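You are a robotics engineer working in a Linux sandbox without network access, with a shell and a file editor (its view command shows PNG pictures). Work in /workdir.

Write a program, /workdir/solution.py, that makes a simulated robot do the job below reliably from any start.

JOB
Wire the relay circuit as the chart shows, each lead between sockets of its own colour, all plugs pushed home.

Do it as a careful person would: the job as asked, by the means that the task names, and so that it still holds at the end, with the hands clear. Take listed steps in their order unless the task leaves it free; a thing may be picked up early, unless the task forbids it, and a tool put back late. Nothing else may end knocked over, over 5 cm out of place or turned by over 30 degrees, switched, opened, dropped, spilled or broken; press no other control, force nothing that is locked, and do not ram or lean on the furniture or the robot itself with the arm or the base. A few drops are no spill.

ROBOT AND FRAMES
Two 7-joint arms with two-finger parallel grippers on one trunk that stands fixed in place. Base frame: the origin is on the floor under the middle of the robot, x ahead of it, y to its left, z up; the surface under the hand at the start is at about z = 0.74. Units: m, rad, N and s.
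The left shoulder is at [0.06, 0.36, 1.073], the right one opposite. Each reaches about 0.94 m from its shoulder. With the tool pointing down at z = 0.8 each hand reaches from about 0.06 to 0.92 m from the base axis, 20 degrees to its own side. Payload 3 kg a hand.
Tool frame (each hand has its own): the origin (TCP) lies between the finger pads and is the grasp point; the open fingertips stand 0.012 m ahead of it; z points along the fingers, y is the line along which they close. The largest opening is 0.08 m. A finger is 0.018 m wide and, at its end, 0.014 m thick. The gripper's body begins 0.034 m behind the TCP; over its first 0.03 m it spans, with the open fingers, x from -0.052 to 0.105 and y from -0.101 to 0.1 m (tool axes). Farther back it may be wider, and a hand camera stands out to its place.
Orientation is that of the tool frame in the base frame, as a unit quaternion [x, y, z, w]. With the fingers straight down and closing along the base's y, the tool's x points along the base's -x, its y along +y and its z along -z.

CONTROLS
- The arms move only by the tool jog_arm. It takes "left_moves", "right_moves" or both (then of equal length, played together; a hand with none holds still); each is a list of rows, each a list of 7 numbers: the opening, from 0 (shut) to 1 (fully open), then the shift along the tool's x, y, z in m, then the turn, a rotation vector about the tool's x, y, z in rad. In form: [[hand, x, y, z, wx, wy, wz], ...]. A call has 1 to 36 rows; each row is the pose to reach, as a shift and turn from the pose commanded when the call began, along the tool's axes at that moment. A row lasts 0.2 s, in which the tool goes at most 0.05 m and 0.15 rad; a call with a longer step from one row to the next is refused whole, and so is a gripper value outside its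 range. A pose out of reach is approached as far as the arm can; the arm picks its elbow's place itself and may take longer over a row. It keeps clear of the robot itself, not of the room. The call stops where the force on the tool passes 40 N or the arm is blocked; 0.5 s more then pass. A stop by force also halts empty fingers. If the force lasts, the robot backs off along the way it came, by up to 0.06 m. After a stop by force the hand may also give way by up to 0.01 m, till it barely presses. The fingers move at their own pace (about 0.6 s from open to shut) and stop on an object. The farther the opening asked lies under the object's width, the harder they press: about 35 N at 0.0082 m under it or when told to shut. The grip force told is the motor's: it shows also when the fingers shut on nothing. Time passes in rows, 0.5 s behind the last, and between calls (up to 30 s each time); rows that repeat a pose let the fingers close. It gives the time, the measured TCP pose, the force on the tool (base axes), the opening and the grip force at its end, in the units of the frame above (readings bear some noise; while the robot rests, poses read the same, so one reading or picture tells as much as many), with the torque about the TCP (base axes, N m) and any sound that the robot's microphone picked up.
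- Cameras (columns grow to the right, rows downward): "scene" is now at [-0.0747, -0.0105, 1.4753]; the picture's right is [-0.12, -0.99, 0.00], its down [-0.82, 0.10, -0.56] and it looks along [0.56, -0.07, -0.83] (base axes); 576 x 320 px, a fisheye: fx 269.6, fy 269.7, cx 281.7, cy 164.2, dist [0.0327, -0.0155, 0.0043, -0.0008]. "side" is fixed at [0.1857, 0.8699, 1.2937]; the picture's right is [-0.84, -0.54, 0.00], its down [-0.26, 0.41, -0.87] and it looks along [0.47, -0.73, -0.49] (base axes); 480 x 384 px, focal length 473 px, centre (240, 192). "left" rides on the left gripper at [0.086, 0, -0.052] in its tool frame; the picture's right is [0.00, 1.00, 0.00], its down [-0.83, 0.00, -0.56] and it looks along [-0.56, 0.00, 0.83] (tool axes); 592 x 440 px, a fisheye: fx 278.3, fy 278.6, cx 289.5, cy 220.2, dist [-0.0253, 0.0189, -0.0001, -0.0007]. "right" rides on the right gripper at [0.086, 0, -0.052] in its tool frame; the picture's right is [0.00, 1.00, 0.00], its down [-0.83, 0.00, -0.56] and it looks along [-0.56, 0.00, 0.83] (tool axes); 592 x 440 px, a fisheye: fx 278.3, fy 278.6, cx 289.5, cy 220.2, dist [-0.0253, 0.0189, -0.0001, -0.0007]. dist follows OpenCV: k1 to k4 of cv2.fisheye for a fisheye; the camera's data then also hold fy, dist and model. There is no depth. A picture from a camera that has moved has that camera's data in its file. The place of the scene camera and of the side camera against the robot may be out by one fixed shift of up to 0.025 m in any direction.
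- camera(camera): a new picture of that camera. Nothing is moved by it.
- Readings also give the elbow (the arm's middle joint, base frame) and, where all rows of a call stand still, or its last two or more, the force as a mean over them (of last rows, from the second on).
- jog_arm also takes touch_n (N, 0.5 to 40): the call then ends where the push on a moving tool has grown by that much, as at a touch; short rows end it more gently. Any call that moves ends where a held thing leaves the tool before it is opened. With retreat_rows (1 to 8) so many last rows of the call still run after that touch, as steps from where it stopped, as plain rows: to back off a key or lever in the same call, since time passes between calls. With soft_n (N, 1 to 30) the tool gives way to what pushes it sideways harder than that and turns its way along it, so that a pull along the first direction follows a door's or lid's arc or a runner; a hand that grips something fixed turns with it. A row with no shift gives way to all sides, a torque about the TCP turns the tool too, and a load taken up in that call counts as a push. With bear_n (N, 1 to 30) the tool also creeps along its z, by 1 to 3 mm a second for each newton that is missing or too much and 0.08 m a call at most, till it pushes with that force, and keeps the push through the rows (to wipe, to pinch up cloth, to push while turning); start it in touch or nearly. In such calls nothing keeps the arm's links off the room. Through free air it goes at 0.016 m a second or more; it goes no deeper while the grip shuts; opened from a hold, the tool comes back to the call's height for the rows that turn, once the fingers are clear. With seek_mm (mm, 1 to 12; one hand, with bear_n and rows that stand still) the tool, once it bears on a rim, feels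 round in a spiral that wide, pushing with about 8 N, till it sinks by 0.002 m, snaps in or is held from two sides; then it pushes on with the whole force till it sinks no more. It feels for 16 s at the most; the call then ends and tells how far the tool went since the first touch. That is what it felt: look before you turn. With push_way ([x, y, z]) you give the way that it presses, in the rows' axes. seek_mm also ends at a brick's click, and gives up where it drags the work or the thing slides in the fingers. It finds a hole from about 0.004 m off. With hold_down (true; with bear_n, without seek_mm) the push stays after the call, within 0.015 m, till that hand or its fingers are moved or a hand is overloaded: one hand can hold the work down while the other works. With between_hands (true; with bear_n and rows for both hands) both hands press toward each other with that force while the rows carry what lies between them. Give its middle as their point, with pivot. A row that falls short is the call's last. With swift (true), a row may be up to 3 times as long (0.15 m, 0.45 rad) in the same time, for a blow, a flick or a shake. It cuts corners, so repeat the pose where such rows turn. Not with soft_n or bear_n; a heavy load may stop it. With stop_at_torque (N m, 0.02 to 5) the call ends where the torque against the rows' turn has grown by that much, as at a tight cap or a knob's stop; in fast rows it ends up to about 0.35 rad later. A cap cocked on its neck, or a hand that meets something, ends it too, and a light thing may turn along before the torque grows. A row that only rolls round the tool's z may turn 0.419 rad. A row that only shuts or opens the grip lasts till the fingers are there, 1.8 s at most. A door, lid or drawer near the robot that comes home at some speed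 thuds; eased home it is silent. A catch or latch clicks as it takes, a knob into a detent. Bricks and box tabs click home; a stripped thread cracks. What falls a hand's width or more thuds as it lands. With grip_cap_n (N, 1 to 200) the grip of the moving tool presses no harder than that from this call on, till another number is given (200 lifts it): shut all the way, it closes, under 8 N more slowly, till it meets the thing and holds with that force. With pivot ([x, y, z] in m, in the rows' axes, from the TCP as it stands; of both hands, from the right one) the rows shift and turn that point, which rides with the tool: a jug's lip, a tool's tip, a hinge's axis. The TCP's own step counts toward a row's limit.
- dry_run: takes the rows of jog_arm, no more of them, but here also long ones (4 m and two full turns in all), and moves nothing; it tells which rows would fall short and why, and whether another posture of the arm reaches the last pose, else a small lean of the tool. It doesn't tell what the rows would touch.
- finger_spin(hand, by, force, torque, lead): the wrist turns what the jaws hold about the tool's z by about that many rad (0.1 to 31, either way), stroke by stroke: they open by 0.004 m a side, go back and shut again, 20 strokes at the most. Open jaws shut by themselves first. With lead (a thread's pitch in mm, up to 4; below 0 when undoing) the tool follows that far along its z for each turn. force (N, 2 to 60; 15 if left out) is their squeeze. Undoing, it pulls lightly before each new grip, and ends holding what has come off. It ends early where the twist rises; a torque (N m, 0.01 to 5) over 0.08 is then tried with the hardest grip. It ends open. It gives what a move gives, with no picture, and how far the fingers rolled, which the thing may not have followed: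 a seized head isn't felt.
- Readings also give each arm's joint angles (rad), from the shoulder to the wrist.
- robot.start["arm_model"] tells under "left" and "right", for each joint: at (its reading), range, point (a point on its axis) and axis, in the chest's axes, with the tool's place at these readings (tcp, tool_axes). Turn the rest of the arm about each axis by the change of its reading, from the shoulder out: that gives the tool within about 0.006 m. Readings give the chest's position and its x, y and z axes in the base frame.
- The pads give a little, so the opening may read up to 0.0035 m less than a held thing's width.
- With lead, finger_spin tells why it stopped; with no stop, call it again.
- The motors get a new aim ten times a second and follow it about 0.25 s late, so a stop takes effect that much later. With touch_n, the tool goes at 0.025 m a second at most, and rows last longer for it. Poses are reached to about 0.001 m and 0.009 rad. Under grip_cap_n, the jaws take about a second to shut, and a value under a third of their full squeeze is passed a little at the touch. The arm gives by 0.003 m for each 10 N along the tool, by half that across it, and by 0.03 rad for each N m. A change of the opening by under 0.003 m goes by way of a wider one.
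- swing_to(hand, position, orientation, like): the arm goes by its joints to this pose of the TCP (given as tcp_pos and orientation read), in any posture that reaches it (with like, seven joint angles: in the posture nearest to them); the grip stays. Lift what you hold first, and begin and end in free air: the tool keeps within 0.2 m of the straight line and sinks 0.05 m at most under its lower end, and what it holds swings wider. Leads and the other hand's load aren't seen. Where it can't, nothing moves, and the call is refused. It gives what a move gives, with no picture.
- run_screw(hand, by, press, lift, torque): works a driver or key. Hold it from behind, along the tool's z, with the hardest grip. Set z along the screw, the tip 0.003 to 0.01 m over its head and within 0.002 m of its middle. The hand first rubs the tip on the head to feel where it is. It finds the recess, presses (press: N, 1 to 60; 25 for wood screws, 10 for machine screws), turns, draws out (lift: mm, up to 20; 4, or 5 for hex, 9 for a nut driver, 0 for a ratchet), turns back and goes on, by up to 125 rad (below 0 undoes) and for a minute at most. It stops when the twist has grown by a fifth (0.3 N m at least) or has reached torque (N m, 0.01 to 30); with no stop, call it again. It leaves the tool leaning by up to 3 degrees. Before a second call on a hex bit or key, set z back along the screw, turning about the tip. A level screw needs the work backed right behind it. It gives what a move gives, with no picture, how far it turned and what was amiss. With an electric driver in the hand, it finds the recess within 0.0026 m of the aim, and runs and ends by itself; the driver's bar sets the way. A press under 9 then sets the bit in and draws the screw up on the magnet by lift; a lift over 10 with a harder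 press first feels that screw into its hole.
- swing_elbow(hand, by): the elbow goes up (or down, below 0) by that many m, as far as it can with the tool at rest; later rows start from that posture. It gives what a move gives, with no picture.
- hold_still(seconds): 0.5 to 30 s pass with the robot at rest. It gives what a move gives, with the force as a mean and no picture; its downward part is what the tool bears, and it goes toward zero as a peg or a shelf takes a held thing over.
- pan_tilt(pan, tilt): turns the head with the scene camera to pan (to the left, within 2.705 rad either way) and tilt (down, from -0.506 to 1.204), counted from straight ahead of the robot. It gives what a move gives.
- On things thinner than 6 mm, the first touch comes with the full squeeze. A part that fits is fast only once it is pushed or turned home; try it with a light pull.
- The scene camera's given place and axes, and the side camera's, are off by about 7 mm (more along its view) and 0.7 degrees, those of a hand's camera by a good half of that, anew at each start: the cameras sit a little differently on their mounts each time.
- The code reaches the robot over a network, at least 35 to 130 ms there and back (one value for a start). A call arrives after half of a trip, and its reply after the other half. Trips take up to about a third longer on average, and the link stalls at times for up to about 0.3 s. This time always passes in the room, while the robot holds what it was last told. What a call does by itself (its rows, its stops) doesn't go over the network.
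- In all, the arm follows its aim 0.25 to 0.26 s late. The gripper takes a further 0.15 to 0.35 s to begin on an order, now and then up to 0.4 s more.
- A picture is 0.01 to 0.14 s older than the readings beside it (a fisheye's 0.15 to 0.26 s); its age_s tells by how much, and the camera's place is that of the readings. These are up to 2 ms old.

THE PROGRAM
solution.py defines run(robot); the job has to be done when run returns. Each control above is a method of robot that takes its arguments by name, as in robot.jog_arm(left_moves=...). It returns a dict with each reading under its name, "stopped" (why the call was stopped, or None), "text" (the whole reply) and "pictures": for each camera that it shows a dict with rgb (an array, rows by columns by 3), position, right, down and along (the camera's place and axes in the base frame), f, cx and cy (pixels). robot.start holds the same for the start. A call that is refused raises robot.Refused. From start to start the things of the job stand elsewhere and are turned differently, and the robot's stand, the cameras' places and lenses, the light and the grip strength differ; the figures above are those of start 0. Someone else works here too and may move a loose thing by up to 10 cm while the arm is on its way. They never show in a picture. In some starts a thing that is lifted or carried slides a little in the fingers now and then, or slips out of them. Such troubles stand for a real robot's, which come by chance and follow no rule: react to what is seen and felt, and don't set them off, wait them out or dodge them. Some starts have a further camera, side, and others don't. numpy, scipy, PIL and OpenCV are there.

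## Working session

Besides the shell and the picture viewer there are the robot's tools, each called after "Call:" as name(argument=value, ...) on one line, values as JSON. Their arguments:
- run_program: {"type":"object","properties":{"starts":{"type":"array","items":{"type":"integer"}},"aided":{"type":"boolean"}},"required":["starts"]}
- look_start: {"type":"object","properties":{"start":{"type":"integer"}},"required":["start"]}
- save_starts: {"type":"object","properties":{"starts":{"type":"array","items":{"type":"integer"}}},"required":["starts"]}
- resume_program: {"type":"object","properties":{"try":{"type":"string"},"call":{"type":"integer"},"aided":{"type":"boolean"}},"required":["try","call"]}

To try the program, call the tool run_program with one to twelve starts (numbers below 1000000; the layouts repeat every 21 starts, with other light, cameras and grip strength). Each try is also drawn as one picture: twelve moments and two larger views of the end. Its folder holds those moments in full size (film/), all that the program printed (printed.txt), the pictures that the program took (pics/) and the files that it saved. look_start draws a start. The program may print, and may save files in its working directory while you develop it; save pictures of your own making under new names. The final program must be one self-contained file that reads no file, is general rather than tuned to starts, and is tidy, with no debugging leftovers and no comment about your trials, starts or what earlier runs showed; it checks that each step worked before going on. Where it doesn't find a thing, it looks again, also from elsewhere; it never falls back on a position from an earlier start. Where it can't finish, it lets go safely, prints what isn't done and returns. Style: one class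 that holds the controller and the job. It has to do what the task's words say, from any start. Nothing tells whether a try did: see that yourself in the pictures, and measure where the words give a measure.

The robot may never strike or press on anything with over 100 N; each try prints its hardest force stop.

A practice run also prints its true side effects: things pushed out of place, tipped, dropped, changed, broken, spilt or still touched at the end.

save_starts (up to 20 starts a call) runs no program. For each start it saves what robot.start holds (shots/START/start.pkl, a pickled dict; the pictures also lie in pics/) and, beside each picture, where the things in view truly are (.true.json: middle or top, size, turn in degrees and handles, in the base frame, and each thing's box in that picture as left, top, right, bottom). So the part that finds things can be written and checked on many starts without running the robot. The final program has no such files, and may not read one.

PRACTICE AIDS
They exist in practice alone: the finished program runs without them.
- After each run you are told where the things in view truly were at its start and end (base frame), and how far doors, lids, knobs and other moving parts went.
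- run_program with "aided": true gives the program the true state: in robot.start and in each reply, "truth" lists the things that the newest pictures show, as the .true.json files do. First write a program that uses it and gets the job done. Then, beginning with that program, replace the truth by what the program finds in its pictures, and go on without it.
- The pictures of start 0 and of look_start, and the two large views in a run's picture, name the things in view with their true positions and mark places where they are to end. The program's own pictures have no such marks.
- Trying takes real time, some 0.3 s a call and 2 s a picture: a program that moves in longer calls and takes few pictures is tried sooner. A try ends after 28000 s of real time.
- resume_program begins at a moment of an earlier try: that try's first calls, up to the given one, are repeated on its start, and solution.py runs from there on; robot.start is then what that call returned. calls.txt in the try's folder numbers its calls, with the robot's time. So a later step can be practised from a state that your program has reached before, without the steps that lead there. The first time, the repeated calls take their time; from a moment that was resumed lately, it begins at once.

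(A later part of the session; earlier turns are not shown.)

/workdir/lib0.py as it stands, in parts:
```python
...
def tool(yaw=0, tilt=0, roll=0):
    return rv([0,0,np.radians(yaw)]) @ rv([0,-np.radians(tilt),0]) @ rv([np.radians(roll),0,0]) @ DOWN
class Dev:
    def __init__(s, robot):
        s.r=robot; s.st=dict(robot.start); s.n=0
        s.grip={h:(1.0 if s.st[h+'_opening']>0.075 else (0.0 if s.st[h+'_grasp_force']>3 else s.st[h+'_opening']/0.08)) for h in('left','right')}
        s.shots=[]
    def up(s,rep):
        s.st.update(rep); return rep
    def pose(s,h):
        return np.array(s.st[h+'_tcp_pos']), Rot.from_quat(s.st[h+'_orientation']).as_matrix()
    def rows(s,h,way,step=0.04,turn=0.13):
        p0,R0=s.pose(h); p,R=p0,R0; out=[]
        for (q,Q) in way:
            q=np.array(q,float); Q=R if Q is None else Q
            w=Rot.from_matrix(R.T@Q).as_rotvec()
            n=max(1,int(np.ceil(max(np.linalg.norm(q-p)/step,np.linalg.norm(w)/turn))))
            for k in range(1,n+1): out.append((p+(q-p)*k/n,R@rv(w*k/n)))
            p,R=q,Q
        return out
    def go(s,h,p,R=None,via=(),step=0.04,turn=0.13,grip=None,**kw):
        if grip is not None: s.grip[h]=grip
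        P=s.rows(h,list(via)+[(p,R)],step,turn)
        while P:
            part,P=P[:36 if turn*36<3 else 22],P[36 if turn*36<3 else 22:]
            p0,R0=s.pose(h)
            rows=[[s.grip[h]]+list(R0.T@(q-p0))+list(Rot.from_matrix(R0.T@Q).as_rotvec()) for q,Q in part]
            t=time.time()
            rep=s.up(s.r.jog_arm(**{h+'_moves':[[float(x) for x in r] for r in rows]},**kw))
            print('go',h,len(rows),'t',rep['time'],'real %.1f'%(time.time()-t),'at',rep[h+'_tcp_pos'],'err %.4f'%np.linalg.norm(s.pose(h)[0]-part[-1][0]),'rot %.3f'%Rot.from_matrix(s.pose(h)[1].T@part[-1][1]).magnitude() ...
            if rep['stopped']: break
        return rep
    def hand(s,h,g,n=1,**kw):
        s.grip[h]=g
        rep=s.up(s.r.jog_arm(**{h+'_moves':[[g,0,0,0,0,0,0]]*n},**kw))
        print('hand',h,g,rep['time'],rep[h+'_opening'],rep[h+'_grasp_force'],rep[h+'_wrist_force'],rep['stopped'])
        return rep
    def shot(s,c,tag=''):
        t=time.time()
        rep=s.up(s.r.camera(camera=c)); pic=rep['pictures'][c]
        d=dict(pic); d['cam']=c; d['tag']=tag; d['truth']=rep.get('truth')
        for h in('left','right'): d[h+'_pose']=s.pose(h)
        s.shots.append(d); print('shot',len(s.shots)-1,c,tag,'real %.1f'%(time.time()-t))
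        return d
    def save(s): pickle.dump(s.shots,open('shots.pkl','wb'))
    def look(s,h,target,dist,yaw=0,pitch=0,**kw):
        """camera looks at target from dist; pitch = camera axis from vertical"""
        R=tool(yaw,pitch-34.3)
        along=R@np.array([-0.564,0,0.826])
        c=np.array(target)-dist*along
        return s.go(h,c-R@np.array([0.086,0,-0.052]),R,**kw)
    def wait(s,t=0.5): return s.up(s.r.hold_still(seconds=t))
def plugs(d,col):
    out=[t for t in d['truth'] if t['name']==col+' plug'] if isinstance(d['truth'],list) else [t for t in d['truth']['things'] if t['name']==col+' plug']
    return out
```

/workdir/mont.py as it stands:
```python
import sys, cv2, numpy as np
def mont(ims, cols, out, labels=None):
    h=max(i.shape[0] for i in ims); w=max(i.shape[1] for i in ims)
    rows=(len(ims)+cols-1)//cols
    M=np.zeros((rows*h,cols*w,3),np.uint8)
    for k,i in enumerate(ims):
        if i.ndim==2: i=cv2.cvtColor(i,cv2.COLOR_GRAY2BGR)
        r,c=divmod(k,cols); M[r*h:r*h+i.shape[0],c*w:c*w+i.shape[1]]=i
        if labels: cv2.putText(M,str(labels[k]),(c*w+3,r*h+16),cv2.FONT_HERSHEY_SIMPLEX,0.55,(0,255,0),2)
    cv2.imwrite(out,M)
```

Call:
run_program(starts=[0], aided=true)

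```text
start 0: the program ran to its end; ended at 25 s after 24 calls; force stops 0; side effects: red lead a is still touched; picture: runs/004_start0/film.png
truly, at the start (base frame, m): red lead middle [0.697, 0.469, 0.743]; red plug middle [0.586, 0.516, 0.746], turned 81.0 degrees; red plug middle [0.571, 0.481, 0.746], turned 75.0 degrees; yellow lead middle [0.809, 0.432, 0.744]; yellow plug middle [0.693, 0.46, 0.747], turned 89.0 degrees; yellow plug middle [0.68, 0.427, 0.746], turned 85.0 degrees; blue lead middle [0.709, 0.326, 0.743]; blue plug middle [0.588, 0.354, 0.746], turned 86.0 degrees; blue plug middle [0.585, 0.316, 0.746], turned 86.0 degrees; red lead middle [0.609, -0.23, 0.743]; red plug middle [0.506, -0.161, 0.746], turned 65.0 degrees; red plug middle [0.49, -0.196, 0.746], turned 65.0 degrees; yellow lead middle [0.626, -0.326, 0.743]; yellow plug middle [0.52, -0.261, 0.746], turned 67.0 degrees; yellow plug middle [0.505, -0.296, 0.746], turned 67.0 degrees; blue lead middle [0.837, -0.405, 0.743]
truly, at the end (base frame, m): red lead middle [0.697, 0.469, 0.743]; red plug middle [0.586, 0.516, 0.746], turned 81.0 degrees; red plug middle [0.571, 0.481, 0.746], turned 75.0 degrees; yellow lead middle [0.809, 0.432, 0.744]; yellow plug middle [0.693, 0.46, 0.747], turned 89.0 degrees; yellow plug middle [0.68, 0.427, 0.746], turned 85.0 degrees; blue lead middle [0.709, 0.326, 0.743]; blue plug middle [0.588, 0.354, 0.746], turned 86.0 degrees; blue plug middle [0.585, 0.316, 0.746], turned 86.0 degrees; red lead middle [0.49, -0.092, 1.045]; red plug middle [0.417, -0.098, 1.213], turned 90.0 degrees; red plug middle [0.494, -0.112, 0.831], turned -98.0 degrees; yellow lead middle [0.626, -0.326, 0.743]; yellow plug middle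 [0.52, -0.261, 0.746], turned 67.0 degrees; yellow plug middle [0.505, -0.296, 0.746], turned 67.0 degrees; blue lead middle [0.837, -0.405, 0.743]
t 12 t 18.7 real 6.3 at [0.4205, -0.0981, 1.2197] err 0.0020 rot 0.007 F [0.2, 0.6, -0.5] op 0.0116 35.5 None []
shot 4 left  real 2.6
18.7 [{'name': 'red plug', 'centre': [0.586, 0.516, 0.746], 'size': [0.013, 0.013, 0.056], 'yaw': 81.0, 'tilt': 90, 'foot_top_z': [0.74, 0.753]}, {'name': 'red plug', 'centre': [0.571, 0.481, 0.746], 'size': [0.013, 0.013, 0.056], 'yaw': 75.0, 'tilt': 90, 'foot_top_z': [0.74, 0.753]}, {'name': 'red plug', 'centre': [0.417, -0.098, 1.212], 'size': [0.013, 0.013, 0.056], 'yaw': 90.0, 'tilt': 90, 'foot_top_z': [1.206, 1.219]}, {'name': 'red plug', 'centre': [0.482, -0.145, 0.833], 'size': [0.013, 0.013, 0.056], 'yaw': -102.0, 'tilt': 8, 'foot_top_z': [0.804, 0.861]}]
shot 5 left  real 1.8
19.8 [{'name': 'red plug', 'centre': [0.586, 0.516, 0.746], 'size': [0.013, 0.013, 0.056], 'yaw': 81.0, 'tilt': 90, 'foot_top_z': [0.74, 0.753]}, {'name': 'red plug', 'centre': [0.571, 0.481, 0.746], 'size': [0.013, 0.013, 0.056], 'yaw': 75.0, 'tilt': 90, 'foot_top_z': [0.74, 0.753]}, {'name': 'red plug', 'centre': [0.417, -0.098, 1.213], 'size': [0.013, 0.013, 0.056], 'yaw': 90.0, 'tilt': 90, 'foot_top_z': [1.207, 1.22]}, {'name': 'red plug', 'centre': [0.485, -0.14, 0.835], 'size': [0.013, 0.013, 0.056], 'yaw': -102.0, 'tilt': 8, 'foot_top_z': [0.806, 0.864]}]
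shot 6 left  real 1.8
21.2 [{'name': 'red plug', 'centre': [0.586, 0.516, 0.746], 'size': [0.013, 0.013, 0.056], 'yaw': 81.0, 'tilt': 90, 'foot_top_z': [0.74, 0.753]}, {'name': 'red plug', 'centre': [0.571, 0.481, 0.746], 'size': [0.013, 0.013, 0.056], 'yaw': 75.0, 'tilt': 90, 'foot_top_z': [0.74, 0.753]}, {'name': 'red plug', 'centre': [0.417, -0.098, 1.213], 'size': [0.013, 0.013, 0.056], 'yaw': 90.0, 'tilt': 90, 'foot_top_z': [1.207, 1.22]}, {'name': 'red plug', 'centre': [0.491, -0.122, 0.832], 'size': [0.013, 0.013, 0.056], 'yaw': -99.0, 'tilt': 5, 'foot_top_z': [0.803, 0.861]}]
shot 7 left  real 1.8
22.9 [{'name': 'red plug', 'centre': [0.586, 0.516, 0.746], 'size': [0.013, 0.013, 0.056], 'yaw': 81.0, 'tilt': 90, 'foot_top_z': [0.74, 0.753]}, {'name': 'red plug', 'centre': [0.571, 0.481, 0.746], 'size': [0.013, 0.013, 0.056], 'yaw': 75.0, 'tilt': 90, 'foot_top_z': [0.74, 0.753]}, {'name': 'red plug', 'centre': [0.417, -0.098, 1.213], 'size': [0.013, 0.013, 0.056], 'yaw': 90.0, 'tilt': 90, 'foot_top_z': [1.207, 1.22]}, {'name': 'red plug', 'centre': [0.494, -0.113, 0.831], 'size': [0.013, 0.013, 0.056], 'yaw': -98.0, 'tilt': 3, 'foot_top_z': [0.803, 0.86]}]
shot 8 side  real 1.5
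```

```bash
cd /workdir; grep -v "^[0-9]" runs/004_start0/printed.txt | cut -c1-200; cat > sv.py <<'E'
import sys,pickle
from mont import *
S=pickle.load(open(sys.argv[1]+'/shots.pkl','rb'))
idx=eval(sys.argv[2]) if len(sys.argv)>2 else range(len(S))
cols=int(sys.argv[3]) if len(sys.argv)>3 else 3
sc=float(sys.argv[4]) if len(sys.argv)>4 else 1
ims=[]
for i in idx:
    s=S[i]; im=np.ascontiguousarray(s['rgb'][:,:,::-1])
    if s['cam'] in('left','right'): im=cv2.rotate(im,cv2.ROTATE_180)
    ims.append(cv2.resize(im,None,fx=sc,fy=sc,interpolation=cv2.INTER_AREA if sc<1 else cv2.INTER_CUBIC))
mont(ims,cols,'v/a.png',[f"{i} {S[i]['cam']} {S[i]['tag']}" for i in idx])
E
python3 sv.py runs/004_start0 "[0,1,2,3,4,8]"
```

```text
<class 'list'> [{'name': 'red lead', 'centre': [0.697, 0.469, 0.743], 'corners': [[0.596, 0.474, 0.746], [0.768, 0.43, 0.742], [0.779, 0.461, 0.742], [0.612, 0.512, 0.746]], 'top_z': 0.746}, {'name': 
go right 7 t 2.0 real 1.8 at [0.5052, -0.1599, 0.7993] err 0.0033 rot 0.004 F [0.2, 0.1, -0.1] op 0.0261 0.1 None []
go right 1 t 2.8 real 0.8 at [0.5095, -0.1615, 0.7643] err 0.0019 rot 0.002 F [-0.2, 0.0, 0.0] op 0.0261 0.1 None []
go right 7 t 4.7 real 1.6 at [0.509, -0.165, 0.7523] err 0.0080 rot 0.002 F [-0.6, 0.6, -0.5] op 0.0261 0.0 stopped in row 7 (right hand): the force on the tool changed by as much as was asked; the co
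go right 1 t 5.4 real 0.7 at [0.5085, -0.1645, 0.7536] err 0.0008 rot 0.008 F [-0.4, 0.0, 0.7] op 0.0261 0.1 None []
hand right 0 6.6 0.0116 35.5 [-0.4, 0.1, -0.2] None
shot 0 right  real 1.8
go right 5 t 9.2 real 2.9 at [0.5083, -0.161, 0.8508] err 0.0013 rot 0.004 F [0.6, 0.5, 0.3] op 0.0116 35.1 None []
shot 1 right  real 1.9
go left 12 t 12.3 real 5.4 at [0.367, 0.2074, 0.9988] err 0.0022 rot 0.005 F [0.3, 0.1, 0.2] op 0.0801 0.0 None []
shot 2 left  real 1.8
go right 9 t 15.7 real 5.2 at [0.4487, -0.102, 0.9985] err 0.0028 rot 0.006 F [0.5, -0.3, -0.5] op 0.0116 35.6 None []
shot 3 left  real 1.8
go right 12 t 18.7 real 6.3 at [0.4205, -0.0981, 1.2197] err 0.0020 rot 0.007 F [0.2, 0.6, -0.5] op 0.0116 35.5 None []
shot 4 left  real 2.6
shot 5 left  real 1.8
shot 6 left  real 1.8
shot 7 left  real 1.8
shot 8 side  real 1.5
```

View /workdir/v/a.png

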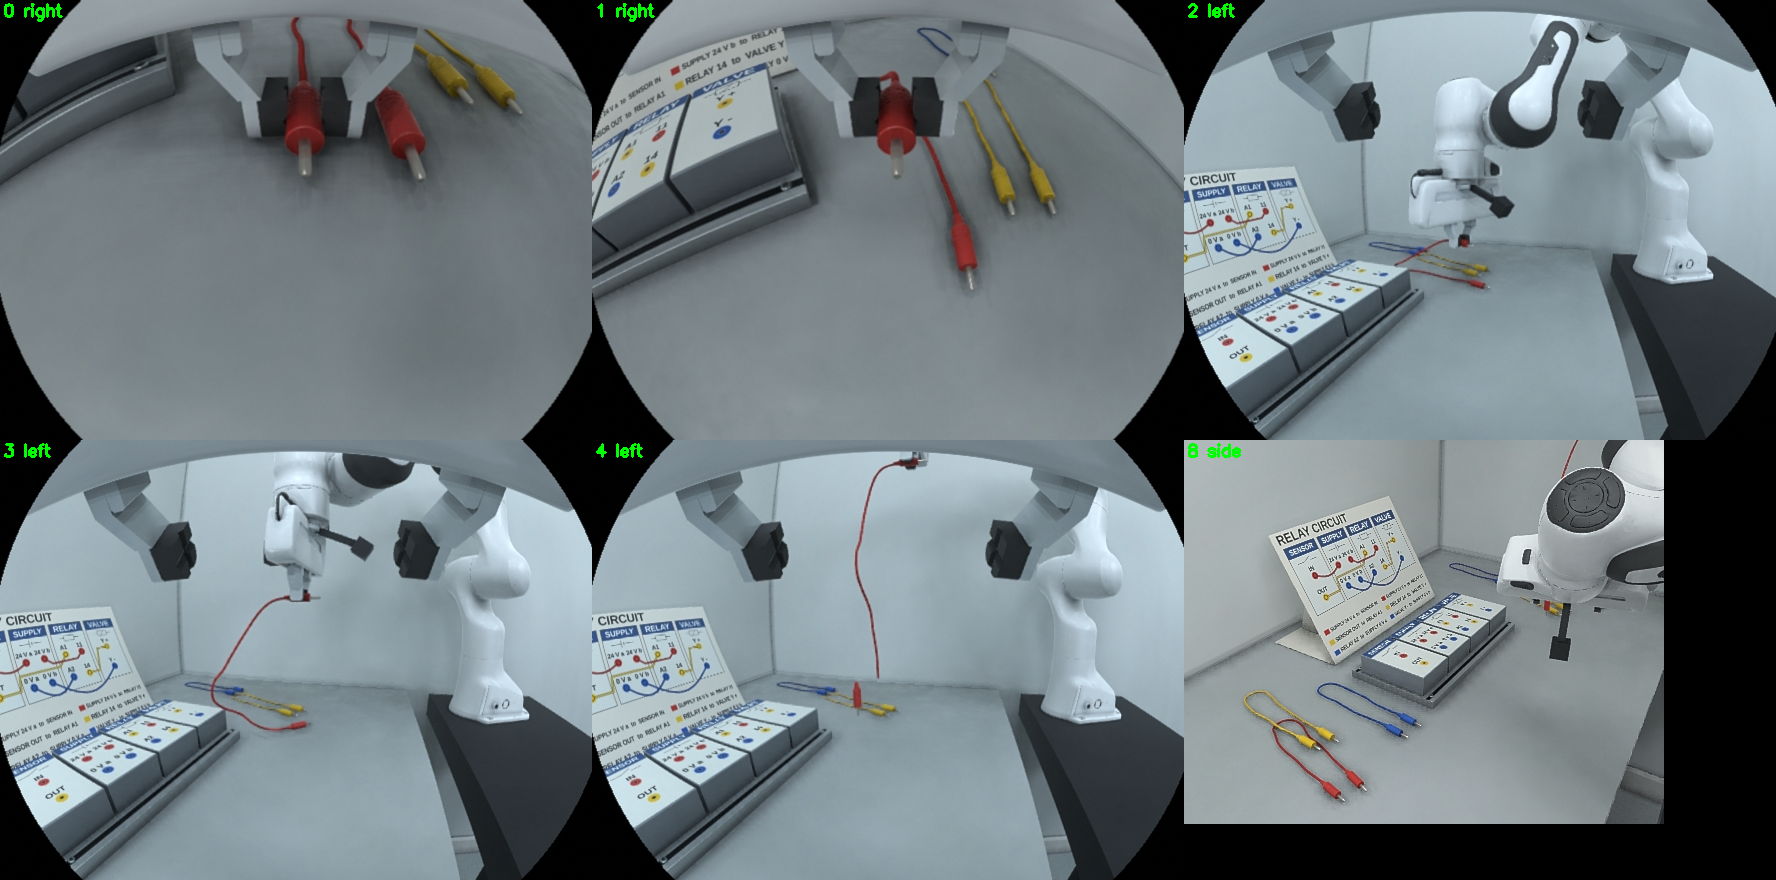

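```bash
cd /workdir; grep stopped runs/004_start0/printed.txt; python3 - <<'E'
s=open('lib0.py').read()
s=s.replace("        s.shots=[]\n","        s.shots=[]; s.cmd={h:s.pose(h) for h in('left','right')}\n")
s=s.replace("p0,R0=s.pose(h); p,R=p0,R0; out=[]","p0,R0=s.cmd[h]; p,R=p0,R0; out=[]")
s=s.replace("            p0,R0=s.pose(h)\n","            p0,R0=s.cmd[h]\n")
s=s.replace("            if rep['stopped']: break\n","            s.cmd[h]=part[-1]\n            if rep['stopped'] or 'bear_n' in kw: s.cmd[h]=s.pose(h); break\n            if np.linalg.norm(s.pose(h)[0]-part[-1][0])>0.012: print(rep['text']); s.cmd[h]=s.pose(h)\n")
s=s.replace("    def wait(s,t=0.5): return s.up(s.r.hold_still(seconds=t))\n","""    def wait(s,t=0.5):
        rep=s.up(s.r.hold_still(seconds=t))
        print('wait',*[(h,s.pose(h)[0]-s.cmd[h][0],Rot.from_matrix(s.pose(h)[1]@s.cmd[h][1].T).as_rotvec(),rep[h+'_wrist_force']) for h in('left','right')])
        return rep
""")
open('lib0.py','w').write(s)
E
cat > e3.py <<'E'
def near(s,col,p):
    return min(plugs(s,col),key=lambda t:np.linalg.norm(np.array(t['centre'])-p))
def run(robot):
    d=Dev(robot)
    # lay down: hanging plug is ~0.075 behind the tcp
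    d.go('right',[0.27,0.02,1.2],tool(0),step=0.02); d.wait(1)
    d.go('right',[0.27,0.02,1.15],tool(0),step=0.02); d.wait(1)
    d.go('right',[0.33,0.02,1.09],tool(0),step=0.02); d.wait(0.5)
    s=d.shot('left'); print(plugs(s,'red')[2:])
    d.go('right',[0.40,-0.10,0.9],tool(0),step=0.02); d.wait(0.5)
    s=d.shot('left'); print(plugs(s,'red')[2:])
    d.go('right',[0.38,-0.12,0.7545],tool(0),step=0.02); d.wait(0.5)
    d.hand('right',0.35)
    d.go('right',[0.38,-0.12,0.85],tool(0),step=0.03); d.wait(0.5)
    s=d.shot('left'); print(plugs(s,'red')[2:])
    t=near(s,'red',[0.38,-0.12,0.746]); c=np.array(t['centre']); yaw=t['yaw']-90
    R=tool(yaw,-45); u=-np.array([np.cos(np.radians(yaw)),np.sin(np.radians(yaw)),0])
    g=c-0.002*u; g[2]=0.76
    d.go('right',g+[0,0,0.04],R); d.wait(); d.shot('right')
    d.go('right',g,R); d.wait()
    d.go('right',g-[0,0,0.012],R,touch_n=3,step=0.002); d.wait()
    d.go('right',d.cmd['right'][0]+[0,0,0.001],R); d.wait()
    d.hand('right',0); d.wait()
    d.shot('right'); s=d.shot('left'); print(plugs(s,'red')[2:],d.pose('right'))
    d.go('right',g+[0,0,0.1],R,step=0.02)
    d.go('right',[0.55,0.0,0.88],tool(0,45),step=0.02); d.wait(1)
    d.shot('right'); s=d.shot('left'); print(plugs(s,'red')[2:],d.pose('right'))
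    print(d.st['text'])
    d.shot('side')
    d.save()
E
cat lib0.py e3.py > solution.py
```

```text
go right 7 t 4.7 real 1.6 at [0.509, -0.165, 0.7523] err 0.0080 rot 0.002 F [-0.6, 0.6, -0.5] op 0.0261 0.0 stopped in row 7 (right hand): the force on the tool changed by as much as was asked; the commanded pose now lies on the row's line, as far along as the tool got []
```

Call:
resume_program(try="runs/004_start0", call=24, aided=true)

```text
start 0: the program ran to its end; ended at 65 s after 35 calls; force stops 0; side effects: red lead a is still touched; picture: runs/005_start0/film.png
truly, at the start (base frame, m): red lead middle [0.697, 0.469, 0.743]; red plug middle [0.586, 0.516, 0.746], turned 81.0 degrees; red plug middle [0.571, 0.481, 0.746], turned 75.0 degrees; yellow lead middle [0.809, 0.432, 0.744]; yellow plug middle [0.693, 0.46, 0.747], turned 89.0 degrees; yellow plug middle [0.68, 0.427, 0.746], turned 85.0 degrees; blue lead middle [0.709, 0.326, 0.743]; blue plug middle [0.588, 0.354, 0.746], turned 86.0 degrees; blue plug middle [0.585, 0.316, 0.746], turned 86.0 degrees; red lead middle [0.609, -0.23, 0.743]; red plug middle [0.506, -0.161, 0.746], turned 65.0 degrees; red plug middle [0.49, -0.196, 0.746], turned 65.0 degrees; yellow lead middle [0.626, -0.326, 0.743]; yellow plug middle [0.52, -0.261, 0.746], turned 67.0 degrees; yellow plug middle [0.505, -0.296, 0.746], turned 67.0 degrees; blue lead middle [0.837, -0.405, 0.743]
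truly, at the end (base frame, m): red lead middle [0.697, 0.469, 0.743]; red plug middle [0.586, 0.516, 0.746], turned 81.0 degrees; red plug middle [0.571, 0.481, 0.746], turned 75.0 degrees; yellow lead middle [0.809, 0.432, 0.744]; yellow plug middle [0.693, 0.46, 0.747], turned 89.0 degrees; yellow plug middle [0.68, 0.427, 0.746], turned 85.0 degrees; blue lead middle [0.709, 0.326, 0.743]; blue plug middle [0.588, 0.354, 0.746], turned 86.0 degrees; blue plug middle [0.585, 0.316, 0.746], turned 86.0 degrees; red lead middle [0.538, -0.044, 0.819]; red plug middle [0.56, -0.001, 0.877], turned 84.0 degrees; red plug middle [0.375, -0.024, 0.747], turned 78.0 degrees; yellow lead middle [0.626, -0.326, 0.743]; yellow plug middle [0.505, -0.296, 0.746], turned 67.0 degrees; blue lead middle [0.837, -0.405, 0.743]; blue plug middle [0.721, -0.362, 0.746], turned 78.0 degrees
0.0018,  0.0004,  0.0002]), array([ 0.0011, -0.0019,  0.0035]), [1.0, -0.2, 0.2])
go right 7 t 51.9 real 2.3 at [0.3727, -0.1163, 0.7549] err 0.0071 rot 0.004 F [-1.0, -0.2, 0.3] op 0.0277 0.0 stopped in row 5 (right hand): the force on the tool changed by as much as was asked; the commanded pose now lies on the row's line, as far along as the tool got []
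wait ('left', array([-0.0004,  0.0002, -0.0002]), array([0., 0., 0.]), [-1.1, -0.1, 0.0]) ('right', array([-0.0001, -0.0001,  0.    ]), array([0.0008, 0.0001, 0.0018]), [0.2, 0.6, 0.0])
go right 1 t 53.7 real 1.6 at [0.3733, -0.1164, 0.756] err 0.0006 rot 0.006 F [0.0, -0.2, -0.2] op 0.0277 0.1 None []
wait ('left', array([-0.0004,  0.0002, -0.0002]), array([0., 0., 0.]), [1.0, 0.2, 0.7]) ('right', array([ 0.0006, -0.0001,  0.    ]), array([ 0.0019, -0.0017,  0.0053]), [0.0, 0.3, 0.5])
hand right 0 56.1 0.012 35.1 [-1.2, 0.1, -0.3] None
wait ('left', array([-0.0004,  0.0002, -0.0002]), array([0., 0., 0.]), [-0.5, 0.5, -0.4]) ('right', array([ 0.0006, -0.0001,  0.    ]), array([ 0.0019, -0.0017,  0.0053]), [-0.3, -0.3, 0.7])
shot 4 right  real 2.2
shot 5 left  real 2.3
[{'name': 'red plug', 'centre': [0.372, -0.117, 0.748], 'size': [0.013, 0.013, 0.056], 'yaw': 111.0, 'tilt': 84, 'foot_top_z': [0.738, 0.758]}, {'name': 'red plug', 'centre': [0.377, -0.014, 0.747], 'size': [0.013, 0.013, 0.056], 'yaw': 55.0, 'tilt': 90, 'foot_top_z': [0.74, 0.753]}] (array([ 0.3733, -0.1164,  0.7559]), array([[-0.66  , -0.3633, -0.6576],
       [-0.2582,  0.9317, -0.2556],
       [ 0.7055,  0.0011, -0.7087]]))
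go right 6 t 59.0 real 4.1 at [0.3743, -0.1194, 0.8615] err 0.0026 rot 0.006 F [-0.8, 0.4, 0.2] op 0.012 34.8 None []
go right 13 t 63.4 real 11.7 at [0.5519, -0.001, 0.8789] err 0.0024 rot 0.004 F [0.1, 0.2, -0.1] op 0.012 34.7 None []
wait ('left', array([-0.0003,  0.0002, -0.0002]), array([0., 0., 0.]), [-0.4, -0.6, 0.3]) ('right', array([ 0.0019, -0.001 , -0.0011]), array([-0.0018,  0.004 , -0.0008]), [-0.1, -0.1, 0.6])
shot 6 right  real 2.7
shot 7 left  real 2.2
[{'name': 'red plug', 'centre': [0.56, -0.001, 0.877], 'size': [0.013, 0.013, 0.056], 'yaw': 84.0, 'tilt': 5, 'foot_top_z': [0.849, 0.906]}, {'name': 'red plug', 'centre': [0.375, -0.024, 0.747], 'size': [0.013, 0.013, 0.056], 'yaw': 78.0, 'tilt': 90, 'foot_top_z': [0.739, 0.754]}] (array([ 0.5519, -0.001 ,  0.8789]), array([[-0.7099,  0.0008,  0.7043],
       [-0.0008,  1.    , -0.0018],
       [-0.7043, -0.0018, -0.7099]]))
taken
shot 8 side  real 1.0
```

```bash
cd /workdir; sed -e "s/array//g; s/('left'.*('right'//; s/'size': \[0.013, 0.013, 0.056\],//g" runs/005_start0/printed.txt | cut -c1-260 | head -36; python3 sv.py runs/005_start0
```

```text
go right 10 t 27.5 real 5.5 at [0.2698, 0.021, 1.201] err 0.0014 rot 0.004 F [0.7, 0.5, 0.7] op 0.0118 34.5 None []
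wait , ([-0.0002,  0.0009,  0.001 ]), ([-0.002, -0.   ,  0.004]), [-0.5, 0.0, -0.6])
go right 3 t 30.2 real 2.7 at [0.2702, 0.0207, 1.1518] err 0.0019 rot 0.004 F [-0.2, 0.2, -0.2] op 0.0118 34.9 None []
wait , ([0.0002, 0.0008, 0.0018]), ([-0.002,  0.   ,  0.004]), [-0.4, 0.9, -0.6])
go right 5 t 33.3 real 3.4 at [0.3289, 0.0199, 1.0935] err 0.0037 rot 0.004 F [-0.5, -0.1, 0.5] op 0.0118 35.5 None []
wait , ([-0.0012,  0.    ,  0.0032]), ([-0.002,  0.   ,  0.004]), [0.1, 0.5, 0.3])
shot 0 left  real 2.4
[{'name': 'red plug', 'centre': [0.326, 0.02, 1.086],  'yaw': 90.0, 'tilt': 90, 'foot_top_z': [1.079, 1.093]}, {'name': 'red plug', 'centre': [0.361, 0.013, 0.759],  'yaw': -112.0, 'tilt': 48, 'foot_top_z': [0.734, 0.785]}]
go right 12 t 37.3 real 6.3 at [0.3993, -0.101, 0.8992] err 0.0015 rot 0.004 F [-0.1, 0.8, -0.4] op 0.0118 35.0 None []
wait , ([-0.0007, -0.0008, -0.0007]), ([-0.002,  0.   ,  0.004]), [0.7, 0.8, -0.7])
shot 1 left  real 2.1
[{'name': 'red plug', 'centre': [0.396, -0.101, 0.892],  'yaw': 90.0, 'tilt': 90, 'foot_top_z': [0.886, 0.899]}, {'name': 'red plug', 'centre': [0.345, 0.005, 0.747],  'yaw': 45.0, 'tilt': 90, 'foot_top_z': [0.737, 0.756]}]
go right 8 t 40.6 real 4.4 at [0.379, -0.1207, 0.7556] err 0.0016 rot 0.004 F [-0.8, -0.1, 0.3] op 0.0118 34.9 None []
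wait , ([-0.0012, -0.0006,  0.0011]), ([-0.002,  0.   ,  0.004]), [-0.3, -0.3, 0.9])
hand right 0.35 42.8 0.0277 0.1 [-0.2, -0.4, 0.9] None
go right 4 t 44.2 real 2.5 at [0.3796, -0.1205, 0.8507] err 0.0009 rot 0.005 F [-0.1, -0.4, 0.1] op 0.0277 0.0 None []
wait , ([-0.0006,  0.0002,  0.0006]), ([-0.002,  0.   ,  0.004]), [0.3, 0.0, 0.0])
shot 2 left  real 1.7
[{'name': 'red plug', 'centre': [0.372, -0.118, 0.748],  'yaw': 111.0, 'tilt': 82, 'foot_top_z': [0.738, 0.759]}, {'name': 'red plug', 'centre': [0.377, -0.014, 0.747],  'yaw': 55.0, 'tilt': 90, 'foot_top_z': [0.74, 0.753]}]
go right 7 t 47.2 real 1.5 at [0.3741, -0.1172, 0.8011] err 0.0011 rot 0.005 F [-0.6, -0.4, -0.1] op 0.0277 0.1 None []
wait , ([0.0001, 0.0001, 0.001 ]), ([ 0.0019, -0.0017,  0.0053]), [0.0, 0.3, 0.3])
shot 3 right  real 2.4
go right 2 t 49.3 real 1.1 at [0.3721, -0.1167, 0.7601] err 0.0019 rot 0.003 F [0.5, -0.6, 1.3] op 0.0277 0.1 None []
wait , ([-0.0018,  0.0004,  0.0002]), ([ 0.0011, -0.0019,  0.0035]), [1.0, -0.2, 0.2])
go right 7 t 51.9 real 2.3 at [0.3727, -0.1163, 0.7549] err 0.0071 rot 0.004 F [-1.0, -0.2, 0.3] op 0.0277 0.0 stopped in row 5 (right hand): the force on the tool changed by as much as was asked; the commanded pose now lies on the row's line, as far along as 
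wait , ([-0.0001, -0.0001,  0.    ]), ([0.0008, 0.0001, 0.0018]), [0.2, 0.6, 0.0])
go right 1 t 53.7 real 1.6 at [0.3733, -0.1164, 0.756] err 0.0006 rot 0.006 F [0.0, -0.2, -0.2] op 0.0277 0.1 None []
wait , ([ 0.0006, -0.0001,  0.    ]), ([ 0.0019, -0.0017,  0.0053]), [0.0, 0.3, 0.5])
hand right 0 56.1 0.012 35.1 [-1.2, 0.1, -0.3] None
wait , ([ 0.0006, -0.0001,  0.    ]), ([ 0.0019, -0.0017,  0.0053]), [-0.3, -0.3, 0.7])
shot 4 right  real 2.2
shot 5 left  real 2.3
[{'name': 'red plug', 'centre': [0.372, -0.117, 0.748],  'yaw': 111.0, 'tilt': 84, 'foot_top_z': [0.738, 0.758]}, {'name': 'red plug', 'centre': [0.377, -0.014, 0.747],  'yaw': 55.0, 'tilt': 90, 'foot_top_z': [0.74, 0.753]}] (([ 0.3733, -0.1164,  0.7559]), ([[
       [-0.2582,  0.9317, -0.2556],
       [ 0.7055,  0.0011, -0.7087]]))
go right 6 t 59.0 real 4.1 at [0.3743, -0.1194, 0.8615] err 0.0026 rot 0.006 F [-0.8, 0.4, 0.2] op 0.012 34.8 None []
```

View /workdir/v/a.png

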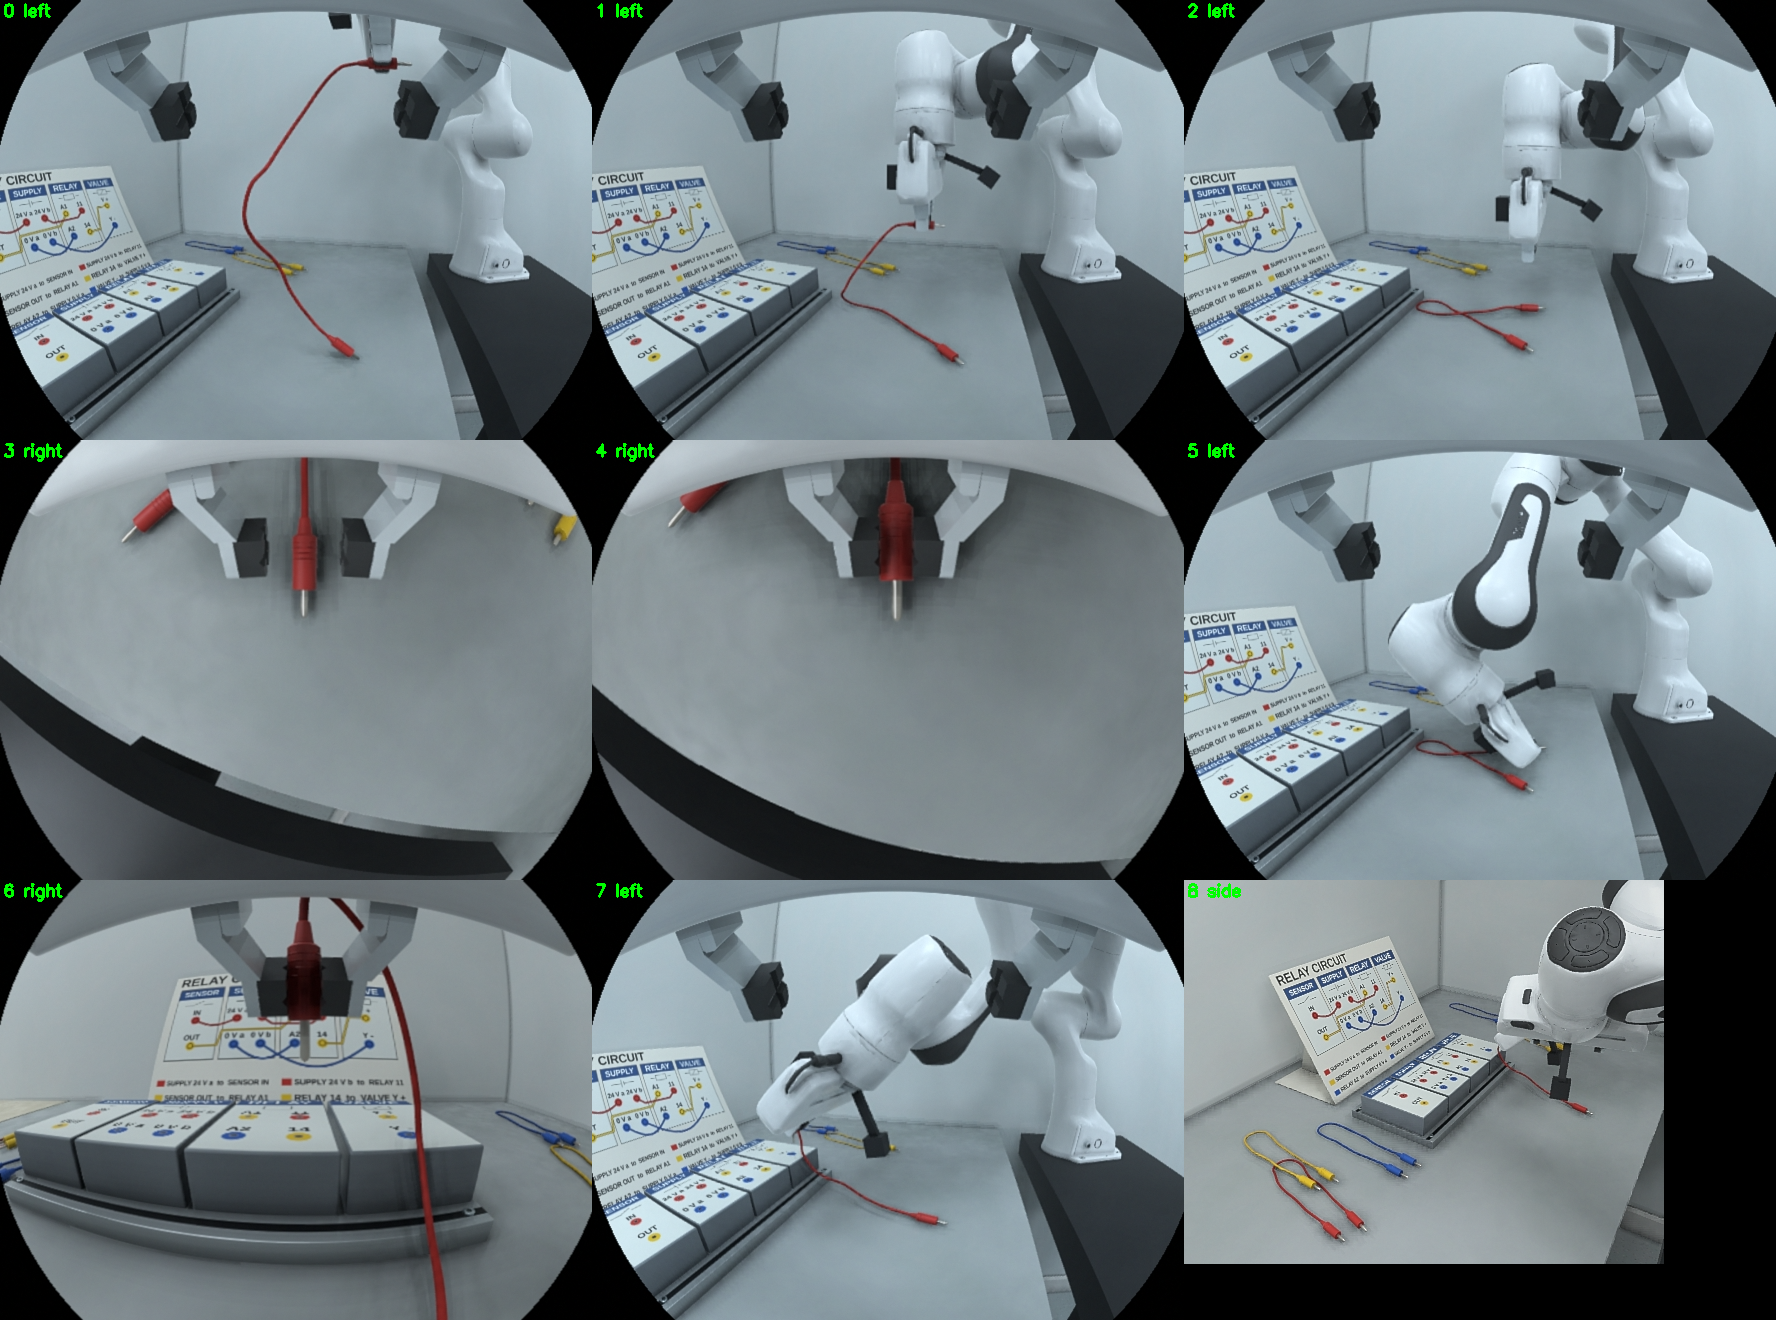

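```bash
cd /workdir; tail -3 runs/005_start0/calls.txt; cat >> lib0.py <<'E'
def near(s,col,p):
    return min(plugs(s,col),key=lambda t:np.linalg.norm(np.array(t['centre'])-p))
def settle(d,h,p,R,n=3,tol=0.0004):
    p=np.array(p,float)
    for k in range(n):
        e=p-d.pose(h)[0]
        if np.linalg.norm(e)<tol: break
        q=d.cmd[h][0]+e
        d.go(h,q,d.cmd[h][1],via=[(q,None)])
E
cat > e4.py <<'E'
def run(robot):
    d=Dev(robot)
    S=np.array([0.6716,0.0014,0.801])
    R=tool(0,45)
    d.go('right',S+[-0.008,0,0.05],R,step=0.02)
    d.look('left',S+[0,0,0.02],0.27,-92,66,via=[([0.55,0.3,1.0],None)])
    settle(d,'right',S+[-0.008,0,0.04],R)
    d.wait()
    d.shot('right'); s=d.shot('left'); print(near(s,'red',S),d.pose('right'))
    d.save()
    for k in range(5):
        rep=d.go('right',d.cmd['right'][0]+[0,0,-0.004],R,step=0.002,touch_n=4); print(rep['text'][-300:] if 'sound' in rep['text'] else '')
        if rep['stopped']: break
    s=d.shot('left'); print(near(s,'red',S),d.pose('right'))
    rep=d.up(robot.jog_arm(right_moves=[[0,0,0,0,0,0,0]]*3,bear_n=20,seek_mm=5,push_way=[float(x) for x in d.cmd['right'][1].T@[0,0,-1]]))
    print(rep['text']); print(rep.keys())
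    d.shot('right'); s=d.shot('left'); print(near(s,'red',S),d.pose('right'))
    d.save()
E
cat lib0.py e4.py > solution.py
```

```text
57 65.0 s camera
58 65.0 s camera
59 65.1 s camera
```

Call:
resume_program(try="runs/005_start0", call=59, aided=true)

```text
start 0: the program ran to its end; ended at 83 s after 16 calls; force stops 0; side effects: red lead a is still touched; picture: runs/006_start0/film.png
truly, at the start (base frame, m): red lead middle [0.697, 0.469, 0.743]; red plug middle [0.586, 0.516, 0.746], turned 81.0 degrees; red plug middle [0.571, 0.481, 0.746], turned 75.0 degrees; yellow lead middle [0.809, 0.432, 0.744]; yellow plug middle [0.693, 0.46, 0.747], turned 89.0 degrees; yellow plug middle [0.68, 0.427, 0.746], turned 85.0 degrees; blue lead middle [0.709, 0.326, 0.743]; blue plug middle [0.588, 0.354, 0.746], turned 86.0 degrees; blue plug middle [0.585, 0.316, 0.746], turned 86.0 degrees; red lead middle [0.609, -0.23, 0.743]; red plug middle [0.506, -0.161, 0.746], turned 65.0 degrees; red plug middle [0.49, -0.196, 0.746], turned 65.0 degrees; yellow lead middle [0.626, -0.326, 0.743]; yellow plug middle [0.52, -0.261, 0.746], turned 67.0 degrees; yellow plug middle [0.505, -0.296, 0.746], turned 67.0 degrees; blue lead middle [0.837, -0.405, 0.743]
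truly, at the end (base frame, m): red lead middle [0.697, 0.469, 0.743]; red plug middle [0.586, 0.516, 0.746], turned 81.0 degrees; red plug middle [0.571, 0.481, 0.746], turned 75.0 degrees; yellow lead middle [0.809, 0.432, 0.744]; yellow plug middle [0.693, 0.46, 0.747], turned 89.0 degrees; yellow plug middle [0.68, 0.427, 0.746], turned 85.0 degrees; blue lead middle [0.709, 0.326, 0.743]; blue plug middle [0.588, 0.354, 0.746], turned 86.0 degrees; blue plug middle [0.585, 0.316, 0.746], turned 86.0 degrees; red lead middle [0.599, -0.07, 0.797]; red plug middle [0.669, 0.002, 0.816], turned 83.0 degrees; red plug middle [0.433, -0.024, 0.747], turned 67.0 degrees; yellow lead middle [0.626, -0.326, 0.743]; yellow plug middle [0.505, -0.296, 0.746], turned 67.0 degrees; blue lead middle [0.837, -0.405, 0.743]; blue plug middle [0.721, -0.362, 0.746], turned 78.0 degrees
.7, 0.1, 0.7] op 0.012 35.0 stopped in row 2 (right hand): the force on the tool changed by as much as was asked; the commanded pose now lies on the row's line, as far along as the tool got []

shot 2 left  real 1.8
{'name': 'red plug', 'centre': [0.672, 0.002, 0.828], 'size': [0.013, 0.013, 0.056], 'yaw': 83.0, 'tilt': 5, 'foot_top_z': [0.799, 0.856]} (array([0.6638, 0.0023, 0.8298]), array([[-0.7081, -0.0018,  0.7061],
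       [-0.0018,  1.    ,  0.0008],
       [-0.7061, -0.0008, -0.7081]]))
time: 83.0
left_tcp_pos: [0.6767, 0.1479, 0.937]
left_orientation: [0.691, 0.669, -0.197, 0.192]
left_wrist_force: [0.8, -0.2, -0.5]
left_mean force: [0.14, 0.06, 0.1]
left_torque: [0.0, 0.01, -0.03]
left_opening: 0.0801
left_grasp_force: 0.0
left_joint angles: [0.668, 0.499, -0.508, 1.841, 0.981, 1.007, -1.997]
left_elbow: [0.2537, 0.2566, 1.3153]
right_tcp_pos: [0.6606, 0.0021, 0.8185]
right_orientation: [0.002, 0.924, 0.003, 0.383]
right_wrist_force: [1.5, 0.1, -0.1]
right_mean force: [-1.27, 0.17, 7.9]
right_torque: [0.05, 0.06, -0.01]
right_opening: 0.012
right_grasp_force: 34.7
right_joint angles: [1.271, 0.974, -0.86, 1.895, -0.745, -0.138, 1.67]
right_elbow: [0.2059, -0.0993, 1.2043]
right joints allow a turn about the tool's z of: [2.269, -5.76]
the right tool went since the first touch: [-0.0032, 0.0003, -0.0111]
chest position: [-0.0, -0.0001, 1.073]
chest axes: [[1.0, 0.0, -0.0001], [0.0, 1.0, 0.0], [0.0001, 0.0, 1.0]]
head pan, tilt: [-0.117, 0.972]
stopped in row 3 (right hand): it sank and bears again, or is held from two sides; the commanded pose is now the measured one
dict_keys(['stopped', 'text', 'time', 'left_tcp_pos', 'left_orientation', 'left_wrist_force', 'left_mean force', 'left_torque', 'left_opening', 'left_grasp_force', 'left_joint angles', 'left_elbow', 'right_tcp_pos', 'right_orientation', 'right_wrist_force', 'right_mean force', 'right_torque', 'right_opening', 'right_grasp_force', 'right_joint angles', 'right_elbow', "right joints allow a turn about the tool's z of", 'the right tool went since the first touch', 'chest position', 'chest axes', 'head pan, tilt', 'stopped in row 3 (right hand)', 'truth', 'pictures'])
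shot 3 right  real 2.2
shot 4 left  real 1.7
{'name': 'red plug', 'centre': [0.669, 0.002, 0.816], 'size': [0.013, 0.013, 0.056], 'yaw': 83.0, 'tilt': 5, 'foot_top_z': [0.788, 0.845]} (array([0.6606, 0.0021, 0.8185]), array([[-0.7068,  0.0014,  0.7075],
       [ 0.006 ,  1.    ,  0.004 ],
       [-0.7074,  0.0071, -0.7067]]))
```

```bash
cd /workdir; cat > pr.sh <<'E'
sed -e "s/array//g; s/'size': \[0.013, 0.013, 0.056\],//g" $1/printed.txt | grep -v -E "^(left_|right_(joint|elbow)|chest|head|right joints|left joints| +\[)" | cut -c1-${2:-300}
E
sh pr.sh runs/006_start0 600; python3 sv.py runs/006_start0
```

```text
go right 6 t 65.9 real 3.9 at [0.6622, 0.0019, 0.8508] err 0.0015 rot 0.002 F [0.2, 0.7, 0.9] op 0.0121 34.5 None []
go left 12 t 69.6 real 8.5 at [0.6766, 0.1481, 0.9372] err 0.0055 rot 0.005 F [-0.3, -0.2, -0.9] op 0.0801 0.1 None []
go right 2 t 70.6 real 2.8 at [0.6624, 0.0016, 0.8416] err 0.0022 rot 0.002 F [-0.2, -0.3, 0.5] op 0.0121 35.0 None []
go right 2 t 71.5 real 1.8 at [0.664, 0.0002, 0.8406] err 0.0019 rot 0.002 F [0.5, 0.4, 0.7] op 0.0121 34.9 None []
go right 2 t 72.5 real 1.9 at [0.664, 0.002, 0.8419] err 0.0014 rot 0.001 F [0.2, -0.3, 0.4] op 0.0121 35.0 None []
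wait ('left', ([-0.0001,  0.0003,  0.0053]), ([-0.0039, -0.0016,  0.0031]), [-0.3, -0.2, -0.9]) ('right', ([-0.0013, -0.0001,  0.0005]), ([-0.0008,  0.0014,  0.0018]), [0.6, 0.8, -0.1])
shot 0 right  real 2.2
shot 1 left  real 2.0
{'name': 'red plug', 'centre': [0.672, 0.002, 0.84],  'yaw': 83.0, 'tilt': 5, 'foot_top_z': [0.811, 0.868]} (([0.664 , 0.002 , 0.8418]), ([[-0.7081, -0.0018,  0.7061],
go right 3 t 74.8 real 2.5 at [0.6641, 0.0019, 0.8366] err 0.0014 rot 0.002 F [-0.1, 0.4, 0.0] op 0.0121 34.6 None []

go right 3 t 76.0 real 3.2 at [0.6643, 0.0019, 0.8327] err 0.0012 rot 0.002 F [-0.4, -0.1, -0.7] op 0.0121 34.7 None []

go right 3 t 77.1 real 2.2 at [0.6641, 0.0021, 0.8297] err 0.0013 rot 0.000 F [-0.2, 0.0, 2.4] op 0.0121 35.0 None []

go right 3 t 78.1 real 1.5 at [0.6638, 0.0023, 0.8298] err 0.0047 rot 0.002 F [-0.7, 0.1, 0.7] op 0.012 35.0 stopped in row 2 (right hand): the force on the tool changed by as much as was asked; the commanded pose now lies on the row's line, as far along as the tool got []

shot 2 left  real 1.8
{'name': 'red plug', 'centre': [0.672, 0.002, 0.828],  'yaw': 83.0, 'tilt': 5, 'foot_top_z': [0.799, 0.856]} (([0.6638, 0.0023, 0.8298]), ([[-0.7081, -0.0018,  0.7061],
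time: 83.0
right_tcp_pos: [0.6606, 0.0021, 0.8185]
right_orientation: [0.002, 0.924, 0.003, 0.383]
right_wrist_force: [1.5, 0.1, -0.1]
right_mean force: [-1.27, 0.17, 7.9]
right_torque: [0.05, 0.06, -0.01]
right_opening: 0.012
right_grasp_force: 34.7
the right tool went since the first touch: [-0.0032, 0.0003, -0.0111]
stopped in row 3 (right hand): it sank and bears again, or is held from two sides; the commanded pose is now the measured one
dict_keys(['stopped', 'text', 'time', 'left_tcp_pos', 'left_orientation', 'left_wrist_force', 'left_mean force', 'left_torque', 'left_opening', 'left_grasp_force', 'left_joint angles', 'left_elbow', 'right_tcp_pos', 'right_orientation', 'right_wrist_force', 'right_mean force', 'right_torque', 'right_opening', 'right_grasp_force', 'right_joint angles', 'right_elbow', "right joints allow a turn about the tool's z of", 'the right tool went since the first touch', 'chest position', 'chest axes', 'head pan, tilt', 'stopped in row 3 (right hand)', 'truth', 'pictures'])
shot 3 right  real 2.2
shot 4 left  real 1.7
{'name': 'red plug', 'centre': [0.669, 0.002, 0.816],  'yaw': 83.0, 'tilt': 5, 'foot_top_z': [0.788, 0.845]} (([0.6606, 0.0021, 0.8185]), ([[-0.7068,  0.0014,  0.7075],
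```

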